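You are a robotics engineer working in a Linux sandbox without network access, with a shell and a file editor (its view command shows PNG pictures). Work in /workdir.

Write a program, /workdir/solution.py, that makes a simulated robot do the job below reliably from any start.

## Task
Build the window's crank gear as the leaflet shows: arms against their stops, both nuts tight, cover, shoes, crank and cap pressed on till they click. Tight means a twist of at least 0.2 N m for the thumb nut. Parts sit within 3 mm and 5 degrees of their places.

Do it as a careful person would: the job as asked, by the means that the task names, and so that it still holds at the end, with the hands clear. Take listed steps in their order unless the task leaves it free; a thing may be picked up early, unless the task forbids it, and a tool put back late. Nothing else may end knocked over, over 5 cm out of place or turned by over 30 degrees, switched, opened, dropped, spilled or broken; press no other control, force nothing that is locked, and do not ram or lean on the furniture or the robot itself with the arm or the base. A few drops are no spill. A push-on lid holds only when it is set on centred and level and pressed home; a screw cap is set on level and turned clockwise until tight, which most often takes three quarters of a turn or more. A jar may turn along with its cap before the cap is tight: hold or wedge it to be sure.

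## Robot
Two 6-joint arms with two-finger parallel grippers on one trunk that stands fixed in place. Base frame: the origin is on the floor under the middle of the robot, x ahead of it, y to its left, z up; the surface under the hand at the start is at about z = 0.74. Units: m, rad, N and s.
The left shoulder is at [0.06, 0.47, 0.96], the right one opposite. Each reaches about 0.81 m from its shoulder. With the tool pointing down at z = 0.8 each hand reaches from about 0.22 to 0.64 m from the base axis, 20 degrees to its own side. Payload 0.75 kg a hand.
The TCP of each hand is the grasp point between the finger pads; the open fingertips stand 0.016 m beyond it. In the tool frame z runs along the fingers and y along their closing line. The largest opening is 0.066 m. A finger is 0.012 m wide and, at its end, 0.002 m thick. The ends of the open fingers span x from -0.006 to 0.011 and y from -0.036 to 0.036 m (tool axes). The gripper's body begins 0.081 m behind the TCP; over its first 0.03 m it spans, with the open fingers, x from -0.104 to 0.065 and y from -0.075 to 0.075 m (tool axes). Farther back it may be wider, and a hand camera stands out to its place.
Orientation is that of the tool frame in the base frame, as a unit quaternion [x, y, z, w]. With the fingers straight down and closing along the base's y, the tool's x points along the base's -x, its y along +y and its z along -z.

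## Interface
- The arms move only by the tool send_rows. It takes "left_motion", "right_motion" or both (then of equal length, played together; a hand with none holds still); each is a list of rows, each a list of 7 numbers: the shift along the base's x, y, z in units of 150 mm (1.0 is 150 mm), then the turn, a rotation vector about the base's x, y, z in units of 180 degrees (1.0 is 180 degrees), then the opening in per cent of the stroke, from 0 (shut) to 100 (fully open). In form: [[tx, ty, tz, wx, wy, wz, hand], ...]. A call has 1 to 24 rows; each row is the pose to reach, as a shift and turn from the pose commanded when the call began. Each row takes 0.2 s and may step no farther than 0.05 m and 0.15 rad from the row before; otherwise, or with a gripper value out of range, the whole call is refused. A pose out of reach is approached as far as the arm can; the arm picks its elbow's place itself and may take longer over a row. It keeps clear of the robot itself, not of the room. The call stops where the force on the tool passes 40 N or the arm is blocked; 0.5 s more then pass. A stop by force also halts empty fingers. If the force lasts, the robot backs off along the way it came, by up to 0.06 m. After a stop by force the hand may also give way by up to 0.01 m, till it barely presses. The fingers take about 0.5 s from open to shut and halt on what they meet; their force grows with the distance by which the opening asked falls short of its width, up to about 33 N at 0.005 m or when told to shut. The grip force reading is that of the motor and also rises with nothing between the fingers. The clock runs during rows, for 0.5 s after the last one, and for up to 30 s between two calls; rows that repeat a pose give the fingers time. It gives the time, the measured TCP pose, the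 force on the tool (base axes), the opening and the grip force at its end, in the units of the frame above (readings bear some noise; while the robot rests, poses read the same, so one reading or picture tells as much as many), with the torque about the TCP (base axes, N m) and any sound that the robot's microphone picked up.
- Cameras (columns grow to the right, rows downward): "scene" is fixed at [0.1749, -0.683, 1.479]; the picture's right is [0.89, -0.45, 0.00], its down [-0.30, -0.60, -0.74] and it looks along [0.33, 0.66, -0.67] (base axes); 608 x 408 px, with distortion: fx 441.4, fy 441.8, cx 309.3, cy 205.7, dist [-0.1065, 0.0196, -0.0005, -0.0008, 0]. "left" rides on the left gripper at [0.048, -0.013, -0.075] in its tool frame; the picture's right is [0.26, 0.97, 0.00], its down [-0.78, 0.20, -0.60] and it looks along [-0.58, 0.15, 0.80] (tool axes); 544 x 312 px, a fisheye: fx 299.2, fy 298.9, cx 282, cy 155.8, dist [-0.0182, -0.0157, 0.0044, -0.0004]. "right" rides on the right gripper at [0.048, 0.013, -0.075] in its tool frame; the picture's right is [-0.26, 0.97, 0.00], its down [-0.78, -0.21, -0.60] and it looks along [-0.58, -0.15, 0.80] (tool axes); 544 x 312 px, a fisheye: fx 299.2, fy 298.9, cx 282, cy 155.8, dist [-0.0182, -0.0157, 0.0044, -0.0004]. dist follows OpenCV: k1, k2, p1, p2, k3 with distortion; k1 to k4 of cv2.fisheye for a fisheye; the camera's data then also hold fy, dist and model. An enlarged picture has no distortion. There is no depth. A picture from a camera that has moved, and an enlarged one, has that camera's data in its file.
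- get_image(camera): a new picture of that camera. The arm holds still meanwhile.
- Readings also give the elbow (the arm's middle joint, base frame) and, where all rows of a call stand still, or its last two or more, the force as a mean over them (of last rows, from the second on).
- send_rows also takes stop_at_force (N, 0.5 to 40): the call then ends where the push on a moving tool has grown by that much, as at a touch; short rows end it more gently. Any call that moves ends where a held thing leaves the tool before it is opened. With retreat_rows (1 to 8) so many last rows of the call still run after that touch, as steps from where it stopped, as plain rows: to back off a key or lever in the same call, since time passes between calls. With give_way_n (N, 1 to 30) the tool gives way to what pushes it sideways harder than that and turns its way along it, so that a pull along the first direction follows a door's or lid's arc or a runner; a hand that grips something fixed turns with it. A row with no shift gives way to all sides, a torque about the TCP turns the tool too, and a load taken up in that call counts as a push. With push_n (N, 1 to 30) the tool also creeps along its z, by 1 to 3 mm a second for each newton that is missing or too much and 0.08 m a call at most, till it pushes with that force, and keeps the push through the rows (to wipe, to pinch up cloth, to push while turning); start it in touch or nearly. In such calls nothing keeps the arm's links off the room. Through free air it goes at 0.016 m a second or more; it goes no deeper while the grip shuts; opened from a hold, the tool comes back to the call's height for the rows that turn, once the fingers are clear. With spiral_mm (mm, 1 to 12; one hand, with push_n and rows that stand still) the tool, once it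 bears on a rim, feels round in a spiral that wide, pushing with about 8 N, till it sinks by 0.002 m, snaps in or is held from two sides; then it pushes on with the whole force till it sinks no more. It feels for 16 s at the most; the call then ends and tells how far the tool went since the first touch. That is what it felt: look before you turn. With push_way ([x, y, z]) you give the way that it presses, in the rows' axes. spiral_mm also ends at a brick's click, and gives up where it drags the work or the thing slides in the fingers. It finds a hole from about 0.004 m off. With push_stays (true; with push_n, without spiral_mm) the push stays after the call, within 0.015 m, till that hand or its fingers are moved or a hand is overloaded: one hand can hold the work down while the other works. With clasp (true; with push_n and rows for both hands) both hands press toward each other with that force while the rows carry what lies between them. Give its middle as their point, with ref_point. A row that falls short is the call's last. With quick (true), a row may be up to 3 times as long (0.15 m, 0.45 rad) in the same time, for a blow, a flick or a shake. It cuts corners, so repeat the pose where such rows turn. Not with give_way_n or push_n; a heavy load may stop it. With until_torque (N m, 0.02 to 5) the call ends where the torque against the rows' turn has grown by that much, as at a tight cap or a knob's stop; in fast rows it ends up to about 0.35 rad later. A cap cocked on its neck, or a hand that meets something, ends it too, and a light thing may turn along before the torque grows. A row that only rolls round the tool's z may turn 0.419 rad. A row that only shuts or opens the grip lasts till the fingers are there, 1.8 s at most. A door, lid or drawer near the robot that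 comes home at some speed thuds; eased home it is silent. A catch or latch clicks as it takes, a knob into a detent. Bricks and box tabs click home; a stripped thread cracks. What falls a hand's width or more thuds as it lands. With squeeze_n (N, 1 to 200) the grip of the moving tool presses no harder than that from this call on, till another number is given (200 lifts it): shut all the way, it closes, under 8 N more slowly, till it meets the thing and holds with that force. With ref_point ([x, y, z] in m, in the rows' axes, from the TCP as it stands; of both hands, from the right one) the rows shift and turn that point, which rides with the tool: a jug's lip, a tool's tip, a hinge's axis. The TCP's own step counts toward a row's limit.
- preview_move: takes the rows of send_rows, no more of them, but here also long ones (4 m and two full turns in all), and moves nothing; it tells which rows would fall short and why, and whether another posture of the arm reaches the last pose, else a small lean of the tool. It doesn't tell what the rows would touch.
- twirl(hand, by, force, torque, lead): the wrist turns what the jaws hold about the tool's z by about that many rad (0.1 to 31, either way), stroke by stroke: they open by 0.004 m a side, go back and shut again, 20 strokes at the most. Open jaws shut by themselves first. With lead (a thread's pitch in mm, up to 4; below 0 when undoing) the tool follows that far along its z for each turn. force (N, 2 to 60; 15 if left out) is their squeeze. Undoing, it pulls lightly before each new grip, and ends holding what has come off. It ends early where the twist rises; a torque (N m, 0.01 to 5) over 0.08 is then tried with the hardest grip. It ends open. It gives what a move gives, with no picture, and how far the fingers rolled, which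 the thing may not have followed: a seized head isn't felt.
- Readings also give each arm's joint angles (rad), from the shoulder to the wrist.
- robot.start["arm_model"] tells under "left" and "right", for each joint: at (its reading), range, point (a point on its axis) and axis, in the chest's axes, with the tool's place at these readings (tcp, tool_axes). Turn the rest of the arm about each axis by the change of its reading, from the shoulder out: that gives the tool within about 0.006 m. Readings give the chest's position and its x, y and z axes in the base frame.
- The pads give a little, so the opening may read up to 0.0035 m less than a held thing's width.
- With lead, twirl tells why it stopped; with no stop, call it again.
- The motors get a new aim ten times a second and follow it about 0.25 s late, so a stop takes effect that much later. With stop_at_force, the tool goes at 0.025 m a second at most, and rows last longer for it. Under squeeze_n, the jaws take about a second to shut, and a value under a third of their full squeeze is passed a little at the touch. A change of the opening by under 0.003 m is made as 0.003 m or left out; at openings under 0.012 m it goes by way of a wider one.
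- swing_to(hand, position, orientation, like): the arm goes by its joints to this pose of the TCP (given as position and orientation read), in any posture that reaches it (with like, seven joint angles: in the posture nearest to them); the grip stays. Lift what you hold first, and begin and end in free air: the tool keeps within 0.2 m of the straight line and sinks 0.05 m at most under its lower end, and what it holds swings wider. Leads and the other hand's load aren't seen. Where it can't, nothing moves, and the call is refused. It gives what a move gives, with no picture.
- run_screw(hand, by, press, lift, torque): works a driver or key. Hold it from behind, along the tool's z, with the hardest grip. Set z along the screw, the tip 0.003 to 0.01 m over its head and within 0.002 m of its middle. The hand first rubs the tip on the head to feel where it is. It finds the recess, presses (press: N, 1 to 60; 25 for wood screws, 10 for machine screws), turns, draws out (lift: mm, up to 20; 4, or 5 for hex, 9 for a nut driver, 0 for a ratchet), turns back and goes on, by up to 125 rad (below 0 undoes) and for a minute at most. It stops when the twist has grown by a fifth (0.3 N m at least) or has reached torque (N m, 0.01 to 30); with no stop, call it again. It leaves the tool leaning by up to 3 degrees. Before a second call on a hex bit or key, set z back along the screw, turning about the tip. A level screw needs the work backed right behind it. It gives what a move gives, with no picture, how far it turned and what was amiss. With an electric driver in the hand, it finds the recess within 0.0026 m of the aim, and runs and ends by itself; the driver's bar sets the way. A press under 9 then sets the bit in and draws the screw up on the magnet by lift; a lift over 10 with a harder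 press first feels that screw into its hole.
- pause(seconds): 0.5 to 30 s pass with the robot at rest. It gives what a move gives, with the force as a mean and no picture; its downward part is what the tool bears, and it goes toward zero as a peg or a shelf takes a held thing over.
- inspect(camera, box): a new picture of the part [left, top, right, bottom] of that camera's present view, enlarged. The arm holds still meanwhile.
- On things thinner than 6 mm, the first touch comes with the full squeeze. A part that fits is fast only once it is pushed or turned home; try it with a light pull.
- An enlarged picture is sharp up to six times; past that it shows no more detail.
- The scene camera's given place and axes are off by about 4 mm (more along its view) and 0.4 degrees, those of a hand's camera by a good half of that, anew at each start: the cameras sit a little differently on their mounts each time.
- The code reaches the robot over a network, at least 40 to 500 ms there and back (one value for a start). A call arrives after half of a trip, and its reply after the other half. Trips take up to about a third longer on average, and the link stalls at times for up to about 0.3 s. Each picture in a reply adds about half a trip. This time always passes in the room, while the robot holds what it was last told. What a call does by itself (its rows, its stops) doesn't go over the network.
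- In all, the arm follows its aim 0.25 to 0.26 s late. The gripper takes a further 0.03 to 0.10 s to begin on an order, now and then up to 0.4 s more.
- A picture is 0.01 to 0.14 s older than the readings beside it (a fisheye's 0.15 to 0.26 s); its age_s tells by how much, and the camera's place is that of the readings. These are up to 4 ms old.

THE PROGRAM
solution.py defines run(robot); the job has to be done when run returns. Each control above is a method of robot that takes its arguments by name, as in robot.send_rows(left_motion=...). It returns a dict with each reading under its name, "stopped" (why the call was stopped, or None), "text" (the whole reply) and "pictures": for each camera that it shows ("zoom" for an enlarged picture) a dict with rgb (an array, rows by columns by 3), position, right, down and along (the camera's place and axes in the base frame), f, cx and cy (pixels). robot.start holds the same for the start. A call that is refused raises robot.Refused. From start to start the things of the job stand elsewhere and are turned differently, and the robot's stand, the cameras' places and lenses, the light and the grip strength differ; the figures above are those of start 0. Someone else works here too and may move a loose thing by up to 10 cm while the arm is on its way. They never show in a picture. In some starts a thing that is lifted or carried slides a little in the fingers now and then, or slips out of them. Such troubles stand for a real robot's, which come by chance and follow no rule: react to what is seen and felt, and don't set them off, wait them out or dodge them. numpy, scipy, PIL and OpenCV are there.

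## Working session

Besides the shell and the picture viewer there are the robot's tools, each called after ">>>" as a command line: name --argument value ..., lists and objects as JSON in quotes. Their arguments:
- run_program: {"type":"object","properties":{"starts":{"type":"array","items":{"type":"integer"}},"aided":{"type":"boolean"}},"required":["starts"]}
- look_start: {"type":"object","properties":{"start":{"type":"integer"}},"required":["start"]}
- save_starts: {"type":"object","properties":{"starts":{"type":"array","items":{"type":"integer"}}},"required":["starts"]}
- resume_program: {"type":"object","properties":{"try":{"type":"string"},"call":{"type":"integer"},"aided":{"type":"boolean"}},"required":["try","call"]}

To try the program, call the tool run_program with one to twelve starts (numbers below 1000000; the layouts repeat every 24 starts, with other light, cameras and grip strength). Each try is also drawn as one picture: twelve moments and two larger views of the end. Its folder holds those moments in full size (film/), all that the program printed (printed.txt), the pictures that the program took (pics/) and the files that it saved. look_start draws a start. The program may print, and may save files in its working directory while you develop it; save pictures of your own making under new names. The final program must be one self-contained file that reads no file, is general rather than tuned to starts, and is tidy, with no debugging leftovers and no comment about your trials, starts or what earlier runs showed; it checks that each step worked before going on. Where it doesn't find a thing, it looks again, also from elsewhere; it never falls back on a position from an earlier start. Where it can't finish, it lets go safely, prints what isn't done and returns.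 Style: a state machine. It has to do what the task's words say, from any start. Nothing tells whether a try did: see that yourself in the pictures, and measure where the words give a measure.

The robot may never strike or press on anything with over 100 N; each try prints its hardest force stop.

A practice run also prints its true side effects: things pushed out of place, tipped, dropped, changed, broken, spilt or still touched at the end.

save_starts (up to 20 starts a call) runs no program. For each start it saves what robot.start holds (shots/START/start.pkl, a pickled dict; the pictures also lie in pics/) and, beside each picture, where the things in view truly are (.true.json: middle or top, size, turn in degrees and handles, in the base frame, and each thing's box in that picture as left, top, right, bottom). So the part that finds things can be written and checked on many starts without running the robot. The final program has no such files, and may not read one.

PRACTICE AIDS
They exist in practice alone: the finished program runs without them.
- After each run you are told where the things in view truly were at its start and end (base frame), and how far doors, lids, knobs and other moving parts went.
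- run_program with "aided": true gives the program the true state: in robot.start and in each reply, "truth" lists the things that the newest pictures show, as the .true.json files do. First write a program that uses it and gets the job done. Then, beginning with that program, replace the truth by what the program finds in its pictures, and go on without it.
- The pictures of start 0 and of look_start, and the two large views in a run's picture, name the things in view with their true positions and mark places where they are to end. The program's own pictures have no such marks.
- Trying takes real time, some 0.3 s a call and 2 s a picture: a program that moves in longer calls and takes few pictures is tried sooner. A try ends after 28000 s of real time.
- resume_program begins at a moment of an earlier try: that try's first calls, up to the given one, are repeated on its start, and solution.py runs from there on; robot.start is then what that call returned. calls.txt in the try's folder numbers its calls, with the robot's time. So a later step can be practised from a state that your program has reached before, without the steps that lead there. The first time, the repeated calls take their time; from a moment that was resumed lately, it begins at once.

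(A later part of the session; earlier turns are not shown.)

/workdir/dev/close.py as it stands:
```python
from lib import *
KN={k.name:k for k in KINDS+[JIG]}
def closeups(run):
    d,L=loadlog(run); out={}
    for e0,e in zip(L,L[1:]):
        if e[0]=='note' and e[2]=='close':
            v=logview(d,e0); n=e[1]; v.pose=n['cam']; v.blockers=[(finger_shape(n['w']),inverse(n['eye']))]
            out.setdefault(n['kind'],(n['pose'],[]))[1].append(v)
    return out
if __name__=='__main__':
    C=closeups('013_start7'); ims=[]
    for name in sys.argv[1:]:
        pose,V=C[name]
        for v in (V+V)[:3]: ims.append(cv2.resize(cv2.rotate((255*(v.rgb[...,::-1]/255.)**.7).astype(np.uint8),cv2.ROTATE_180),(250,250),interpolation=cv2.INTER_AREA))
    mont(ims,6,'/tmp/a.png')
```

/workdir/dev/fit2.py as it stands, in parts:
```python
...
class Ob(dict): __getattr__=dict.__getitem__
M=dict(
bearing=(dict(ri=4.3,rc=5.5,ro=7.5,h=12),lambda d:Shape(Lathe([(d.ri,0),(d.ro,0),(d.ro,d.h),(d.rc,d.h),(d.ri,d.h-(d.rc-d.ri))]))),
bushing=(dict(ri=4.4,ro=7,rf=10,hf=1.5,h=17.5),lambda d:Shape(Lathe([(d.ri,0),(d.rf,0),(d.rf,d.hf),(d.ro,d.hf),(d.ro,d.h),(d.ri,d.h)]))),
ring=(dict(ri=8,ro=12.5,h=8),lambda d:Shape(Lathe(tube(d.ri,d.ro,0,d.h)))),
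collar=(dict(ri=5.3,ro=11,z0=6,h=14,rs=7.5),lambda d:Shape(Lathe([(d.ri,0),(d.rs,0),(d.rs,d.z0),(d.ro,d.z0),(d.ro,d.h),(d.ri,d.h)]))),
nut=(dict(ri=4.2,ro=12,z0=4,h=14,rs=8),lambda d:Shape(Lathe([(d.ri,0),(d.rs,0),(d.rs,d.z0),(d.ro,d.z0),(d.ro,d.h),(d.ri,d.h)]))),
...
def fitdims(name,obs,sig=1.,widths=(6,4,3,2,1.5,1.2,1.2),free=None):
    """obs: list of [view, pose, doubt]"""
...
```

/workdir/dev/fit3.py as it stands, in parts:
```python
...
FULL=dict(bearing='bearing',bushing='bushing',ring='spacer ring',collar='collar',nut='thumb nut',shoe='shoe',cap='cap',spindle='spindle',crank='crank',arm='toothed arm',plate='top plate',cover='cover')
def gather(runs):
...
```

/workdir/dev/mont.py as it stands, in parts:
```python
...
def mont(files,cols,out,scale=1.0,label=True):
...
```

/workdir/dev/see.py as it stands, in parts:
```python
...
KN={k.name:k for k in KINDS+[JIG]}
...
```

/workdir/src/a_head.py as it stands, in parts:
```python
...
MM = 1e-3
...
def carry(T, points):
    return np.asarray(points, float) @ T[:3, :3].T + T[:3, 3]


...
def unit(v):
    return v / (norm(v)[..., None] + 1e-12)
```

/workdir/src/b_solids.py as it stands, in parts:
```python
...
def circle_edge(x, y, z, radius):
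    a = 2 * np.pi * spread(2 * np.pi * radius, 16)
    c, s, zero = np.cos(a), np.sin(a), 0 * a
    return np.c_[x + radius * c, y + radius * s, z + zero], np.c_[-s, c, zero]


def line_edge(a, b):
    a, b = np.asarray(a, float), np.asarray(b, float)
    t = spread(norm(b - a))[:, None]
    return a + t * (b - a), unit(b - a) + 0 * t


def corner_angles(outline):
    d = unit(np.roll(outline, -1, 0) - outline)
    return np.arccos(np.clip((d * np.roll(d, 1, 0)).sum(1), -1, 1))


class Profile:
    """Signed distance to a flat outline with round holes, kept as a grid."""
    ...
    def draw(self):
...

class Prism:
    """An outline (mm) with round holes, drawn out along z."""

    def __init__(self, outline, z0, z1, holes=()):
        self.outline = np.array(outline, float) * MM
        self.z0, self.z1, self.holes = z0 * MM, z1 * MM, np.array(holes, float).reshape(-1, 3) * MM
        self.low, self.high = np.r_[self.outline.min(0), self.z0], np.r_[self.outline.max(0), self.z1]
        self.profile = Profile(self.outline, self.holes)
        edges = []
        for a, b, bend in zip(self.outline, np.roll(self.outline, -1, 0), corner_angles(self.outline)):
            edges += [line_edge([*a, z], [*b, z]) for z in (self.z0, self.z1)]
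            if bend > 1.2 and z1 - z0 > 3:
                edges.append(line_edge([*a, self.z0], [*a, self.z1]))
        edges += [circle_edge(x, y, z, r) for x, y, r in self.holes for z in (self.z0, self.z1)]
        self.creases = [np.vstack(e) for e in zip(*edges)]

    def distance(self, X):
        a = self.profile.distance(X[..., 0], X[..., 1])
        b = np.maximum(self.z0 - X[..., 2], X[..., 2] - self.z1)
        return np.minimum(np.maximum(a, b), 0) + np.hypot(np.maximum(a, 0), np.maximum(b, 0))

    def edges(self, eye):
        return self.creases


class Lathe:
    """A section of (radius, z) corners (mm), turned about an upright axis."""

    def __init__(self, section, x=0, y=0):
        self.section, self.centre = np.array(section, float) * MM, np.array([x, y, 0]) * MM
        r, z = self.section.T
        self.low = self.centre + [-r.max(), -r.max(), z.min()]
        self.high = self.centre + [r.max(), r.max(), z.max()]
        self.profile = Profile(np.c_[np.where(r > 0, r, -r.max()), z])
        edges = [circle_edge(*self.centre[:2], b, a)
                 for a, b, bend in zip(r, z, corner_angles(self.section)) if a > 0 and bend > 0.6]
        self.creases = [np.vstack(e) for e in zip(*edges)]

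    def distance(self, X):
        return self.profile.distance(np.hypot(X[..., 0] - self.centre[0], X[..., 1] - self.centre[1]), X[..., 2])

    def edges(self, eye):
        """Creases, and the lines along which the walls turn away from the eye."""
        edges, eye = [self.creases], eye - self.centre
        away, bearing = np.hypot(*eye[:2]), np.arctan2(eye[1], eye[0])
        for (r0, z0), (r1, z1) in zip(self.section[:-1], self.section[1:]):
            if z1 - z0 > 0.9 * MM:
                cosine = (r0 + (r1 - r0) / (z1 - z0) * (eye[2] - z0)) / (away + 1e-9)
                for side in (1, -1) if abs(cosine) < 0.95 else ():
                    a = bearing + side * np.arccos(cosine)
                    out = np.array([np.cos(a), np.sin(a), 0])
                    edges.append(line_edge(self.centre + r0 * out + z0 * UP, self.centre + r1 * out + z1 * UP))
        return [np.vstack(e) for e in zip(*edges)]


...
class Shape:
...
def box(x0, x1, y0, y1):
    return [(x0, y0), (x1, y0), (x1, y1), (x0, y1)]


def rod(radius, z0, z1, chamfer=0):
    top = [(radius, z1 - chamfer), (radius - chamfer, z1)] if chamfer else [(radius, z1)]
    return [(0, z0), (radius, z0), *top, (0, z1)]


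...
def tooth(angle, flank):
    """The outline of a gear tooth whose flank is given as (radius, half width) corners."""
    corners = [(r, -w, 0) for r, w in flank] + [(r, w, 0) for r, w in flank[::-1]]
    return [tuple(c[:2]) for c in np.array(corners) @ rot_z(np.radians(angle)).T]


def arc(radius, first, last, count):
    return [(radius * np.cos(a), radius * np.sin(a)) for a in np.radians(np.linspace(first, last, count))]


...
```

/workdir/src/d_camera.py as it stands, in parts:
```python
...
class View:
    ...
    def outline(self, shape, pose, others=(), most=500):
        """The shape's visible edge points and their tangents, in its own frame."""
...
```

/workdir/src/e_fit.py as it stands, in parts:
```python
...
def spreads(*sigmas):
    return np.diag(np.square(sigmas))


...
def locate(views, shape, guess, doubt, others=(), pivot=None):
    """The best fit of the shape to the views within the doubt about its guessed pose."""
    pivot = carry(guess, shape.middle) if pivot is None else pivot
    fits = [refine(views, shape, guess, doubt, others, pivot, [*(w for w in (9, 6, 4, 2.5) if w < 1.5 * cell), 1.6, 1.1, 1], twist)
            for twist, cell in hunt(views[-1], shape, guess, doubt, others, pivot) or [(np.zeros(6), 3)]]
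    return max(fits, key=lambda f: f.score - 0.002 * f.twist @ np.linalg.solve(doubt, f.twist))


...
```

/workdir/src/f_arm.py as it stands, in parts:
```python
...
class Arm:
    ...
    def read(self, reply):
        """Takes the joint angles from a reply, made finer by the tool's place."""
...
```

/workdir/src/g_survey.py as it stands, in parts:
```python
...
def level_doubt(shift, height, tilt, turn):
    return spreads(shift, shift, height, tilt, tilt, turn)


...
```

View /tmp/m.png

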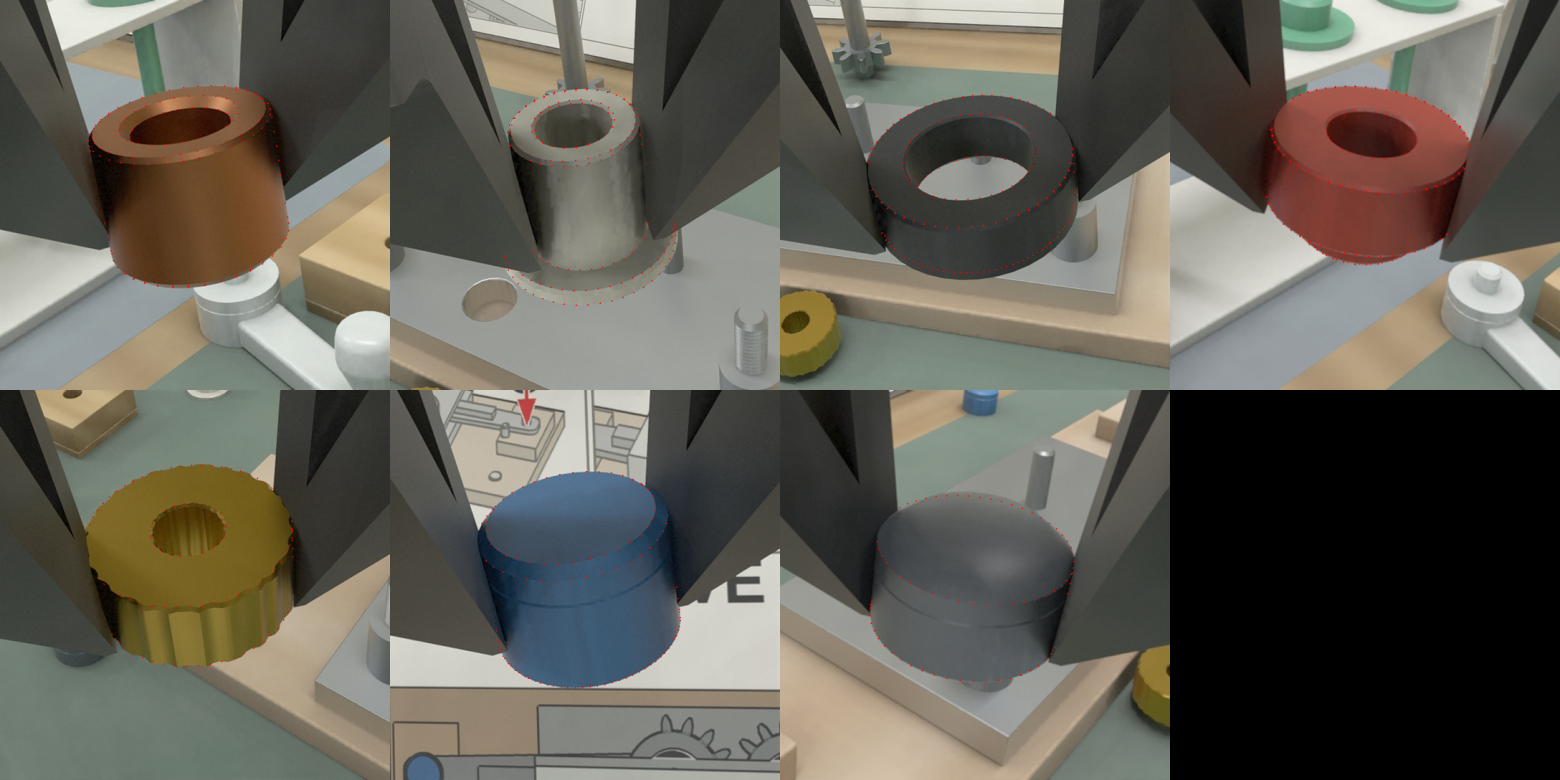

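```bash
cd /workdir/dev && cat > a_tmp.py <<'E'
from fit3 import *
G=gather(['016_start0','016_start4']); ims=[]
for k,j in(('toothed arm',0),('toothed arm',1),('top plate',0),('top plate',1),('cover',0),('crank',0)):
    i=G[k][j]
    if not i['hand']: print(k,j,'none'); continue
    v,T=i['hand'][1]; ims.append(cv2.rotate(draw(v,[(KN[k].shape,T)],1.42,gamma=.7),cv2.ROTATE_180))
mont(ims,2,'/tmp/m.png')
E
python a_tmp.py;  grep -A16 "===== kind=cover" ../runs/016_start0/notes.txt | cut -c1-170; grep EXC ../runs/016_start0/notes.txt
```

```text
crank 0 none
149 260s ===== kind=cover moves=[('right', 1.7)] lean=30.00
151 264s take score=0.97 twist=[0.2 -0.1 0.4 -4.2 -1.5 -4.7] swell=0.3m
153 266s take score=0.94 twist=[0.3 -0.6 1.5 -3.8 -3.6 -4.1] swell=-7.5m
158 275s take score=0.90 twist=[0.1 -0.2 0.8 -3.2 2.6 -6.6] swell=-2.1m
158 275s landed miss=[2.4 -0.9 14.1 -11.6 -15.2 -0.8]
163 284s take score=0.91 twist=[0.1 -0.1 0.9 -3.6 -1.2 -6.0] swell=-2.8m
163 284s landed miss=[1.3 -0.4 8.0 -8.8 -2.3 -8.0]
168 293s take score=0.91 twist=[0.1 0.1 0.7 -3.5 0.1 -6.1] swell=-0.6m
168 293s landed miss=[0.7 -1.5 3.4 -15.2 -3.6 -4.1]
173 301s take score=0.91 twist=[0.1 -0.0 0.8 -3.8 -0.2 -6.0] swell=-1.6m
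173 301s landed miss=[-0.9 -1.1 0.0 -16.1 3.6 -5.6]
174 304s closed width=[58.0] want=59.0m force=33.60 moved=[-0.0 -1.2 -0.1 4.2 0.4 -1.8]
175 304s study score=0.96 twist=[0.2 0.0 0.0 -0.1 -0.8 -0.6] swell=-2.3m loose=[0.2 0.4 -0.2 0.1 -4.6 -1.0] lscore=0.96 width=[58.0]
177 306s study score=0.93 twist=[0.2 0.1 -0.1 2.1 -1.9 -0.5] swell=-0.6m loose=[0.2 0.2 -0.1 2.2 -2.8 -0.5] lscore=0.93 width=[58.0]
178 306s hand 
180 309s study score=0.92 twist=[-0.0 0.0 -0.0 -0.1 -0.3 0.0] swell=-0.4m loose=[-0.0 0.2 -0.1 -0.0 -3.5 -0.0] lscore=0.92 width=[58.0]
181 309s hand 
69 132s EXC t=the crank is not under the hand
```

View /tmp/m.png

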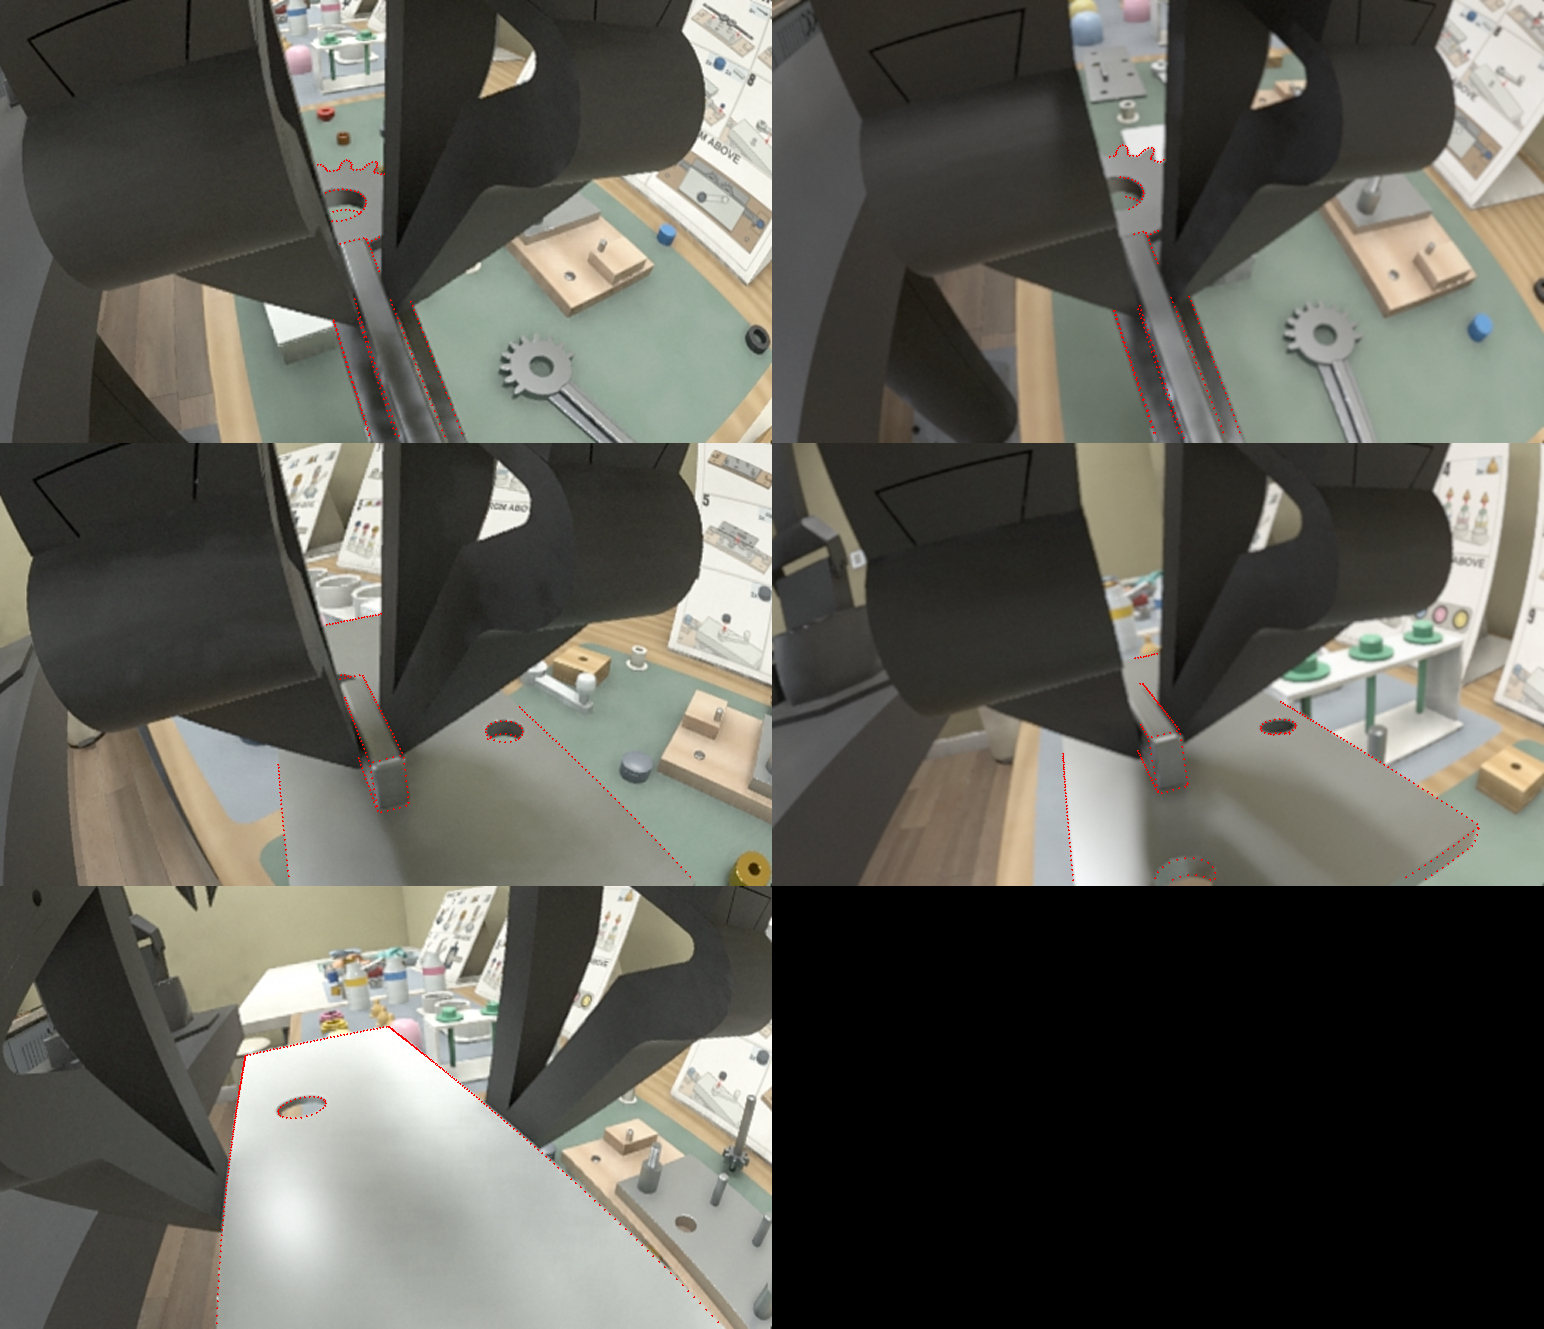

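```bash
cd /workdir/dev && python - <<'E'
s=open('../src/b_solids.py').read()
i=s.index("class Prism:"); j=s.index("class Lathe:")
s=s[:i]+'''class Prism:
    """An anticlockwise outline (mm) with round holes, drawn out along z and chamfered at the top."""

    def __init__(self, outline, z0, z1, holes=(), chamfer=0):
        self.outline, self.chamfer = np.array(outline, float) * MM, chamfer * MM
        self.z0, self.z1, self.holes = z0 * MM, z1 * MM, np.array(holes, float).reshape(-1, 3) * MM
        self.low, self.high = np.r_[self.outline.min(0), self.z0], np.r_[self.outline.max(0), self.z1]
        self.profile = Profile(self.outline, self.holes)
        edges = []
        for a, b, bend in zip(self.outline, np.roll(self.outline, -1, 0), corner_angles(self.outline)):
            edges += [line_edge([*a, z], [*b, z]) for z in (self.z0, self.z1 - self.chamfer)]
            if chamfer:
                along = self.chamfer * unit(b - a)
                inward = np.array([-along[1], along[0]])
                edges.append(line_edge([*(a + inward + along), self.z1], [*(b + inward - along), self.z1]))
            if bend > 1.2 and z1 - z0 > 3:
                edges.append(line_edge([*a, self.z0], [*a, self.z1 - self.chamfer]))
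        edges += [circle_edge(x, y, z, r) for x, y, r in self.holes for z in (self.z0, self.z1)]
        self.creases = [np.vstack(e) for e in zip(*edges)]

    def distance(self, X):
        a = self.profile.distance(X[..., 0], X[..., 1])
        b = np.maximum(self.z0 - X[..., 2], X[..., 2] - self.z1)
        square = np.minimum(np.maximum(a, b), 0) + np.hypot(np.maximum(a, 0), np.maximum(b, 0))
        return np.maximum(square, (a + X[..., 2] - self.z1 + self.chamfer) / np.sqrt(2))

    def edges(self, eye):
        return self.creases


'''+s[j:]
open('../src/b_solids.py','w').write(s)
E
cat > fit4.py <<'E'
from fit3 import *
from close import closeups
M.update(
arm=(dict(root=20.25,tip=26.45,wt=.66,wm=1.85,wr=2.1,hole=8.1,t=8,bt=4,w0=10.1,w1=7,end=119.4,r0=19.5,r1=84.5,rw=4,rz=9.5,rc=1,bc=.6,px=110,pr=2.85,pz=13,ph=5.65),lambda d:Shape(Prism(sum([tooth(180+d.ph+22.5*k,[(d.root-.11,d.wr),(24,d.wm),(d.tip,d.wt)]) for k in range(-5,5)],[])+arc(d.root,290,420,14),0,d.t,[(0,0,d.hole)]),
      Prism([(17,-d.w0),(d.end-5,-d.w1),(d.end-1.5,1.5-d.w1),(d.end,5-d.w1),(d.end,d.w1-5),(d.end-1.5,d.w1-1.5),(d.end-5,d.w1),(17,d.w0)],0,d.bt,(),d.bc),Prism(box(d.r0,d.r1,-d.rw,d.rw),d.bt,d.rz,(),d.rc),Lathe(rod(d.pr,d.bt,d.pz,.6),d.px,0))),
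plate=(dict(x=84.2,y0=-41.2,y1=23.1,t=4,pinx=24.4,piny=14,pr=4.65,hx=-20.85,hy=-22.8,hr=8.35,qx=66,qy=-24,qr=4.65,r0=2.5,r1=39.5,ry0=-21.9,ry1=-15.5,rz=17,rc=.8),lambda d:Shape(Prism(box(-d.x,d.x,d.y0,d.y1),0,d.t,[(d.hx,d.hy,d.hr)]+[(s*d.pinx,d.piny,d.pr) for s in(1,-1)]+[(s*d.qx,d.qy,d.qr) for s in(1,-1)]),Prism(box(d.r0,d.r1,d.ry0,d.ry1),d.t,d.rz,(),d.rc))),
cover=(dict(x=84,y0=-40.9,y1=18.1,h=24,hr=6.3,hx=-20.85,hy=-22.8,t=1.5),lambda d:Shape(Prism(box(-d.x,d.x,d.y0,d.y1),d.h-d.t,d.h,[(d.hx,d.hy,d.hr)]),Prism(box(-d.x,d.x,d.y0,d.y1),0,d.h-d.t))))
M['cover']=(M['cover'][0],lambda d:Shape(Prism(box(-d.x,d.x,d.y0,d.y1),0,d.h,[(d.hx,d.hy,d.hr)])))
G=gather(['016_start0','016_start4','015_start4']); C=[closeups('013_start7'),closeups('014_start4')]; ims=[]
for name in sys.argv[1:]:
    full=FULL[name]; S=M[name][1](Ob(M[name][0])); obs=[]
    for i in G[full]:
        for v,T in i['take'][:4]: obs.append([v,i['take'][-1][1],spreads(.0004,.0004,.0004,.004,.004,.004)])
        for v,T in i['hand']: obs.append([v,T,spreads(.0005,.0005,.0005,.02,.02,.01)])
    for c in C:
        if full in c:
            for v in c[full][1][:2 if name=='arm' else 3]:
                f=locate([v],S,c[full][0],level_doubt(.006,.0007,.003,.1)); obs.append([v,f.pose,level_doubt(.002,.0007,.003,.03)])
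    S,P=fitdims(name,obs,widths=(3,2,1.5,1.2,1,.8,.8))
    for j in ([len(obs)-1,2,5] if name=='arm' else [len(obs)-2]): ims.append(cv2.rotate(draw(obs[j][0],[(S,P[j])],3,(carry(P[j],S.middle),760,560),gamma=.7),cv2.ROTATE_180))
mont(ims,2,'/tmp/m.png')
E
python fit4.py arm plate cover
```

```text
arm 17 score 0.69 root=20.34 tip=26.29 wt=0.80 wm=1.72 wr=2.28 hole=7.95 t=7.90 bt=4.25 w0=10.25 w1=6.96 end=119.52 r0=18.28 r1=85.13 rw=4.01 rz=9.21 rc=1.16 bc=0.09 px=110.28 pr=2.70 pz=13.55 ph=5.57 dz -0.024808466338122056
plate 16 score 0.73 x=83.67 y0=-40.85 y1=23.03 t=4.92 pinx=24.33 piny=14.00 pr=4.49 hx=-20.55 hy=-22.44 hr=8.17 qx=65.59 qy=-23.76 qr=4.44 r0=2.51 r1=39.14 ry0=-21.31 ry1=-15.15 rz=16.49 rc=0.08 dz -0.4208263907620564
cover 13 score 0.91 x=83.83 y0=-40.88 y1=18.06 h=24.18 hr=6.35 hx=-20.79 hy=-23.05 t=1.50? dz 0.004498149476524064
```

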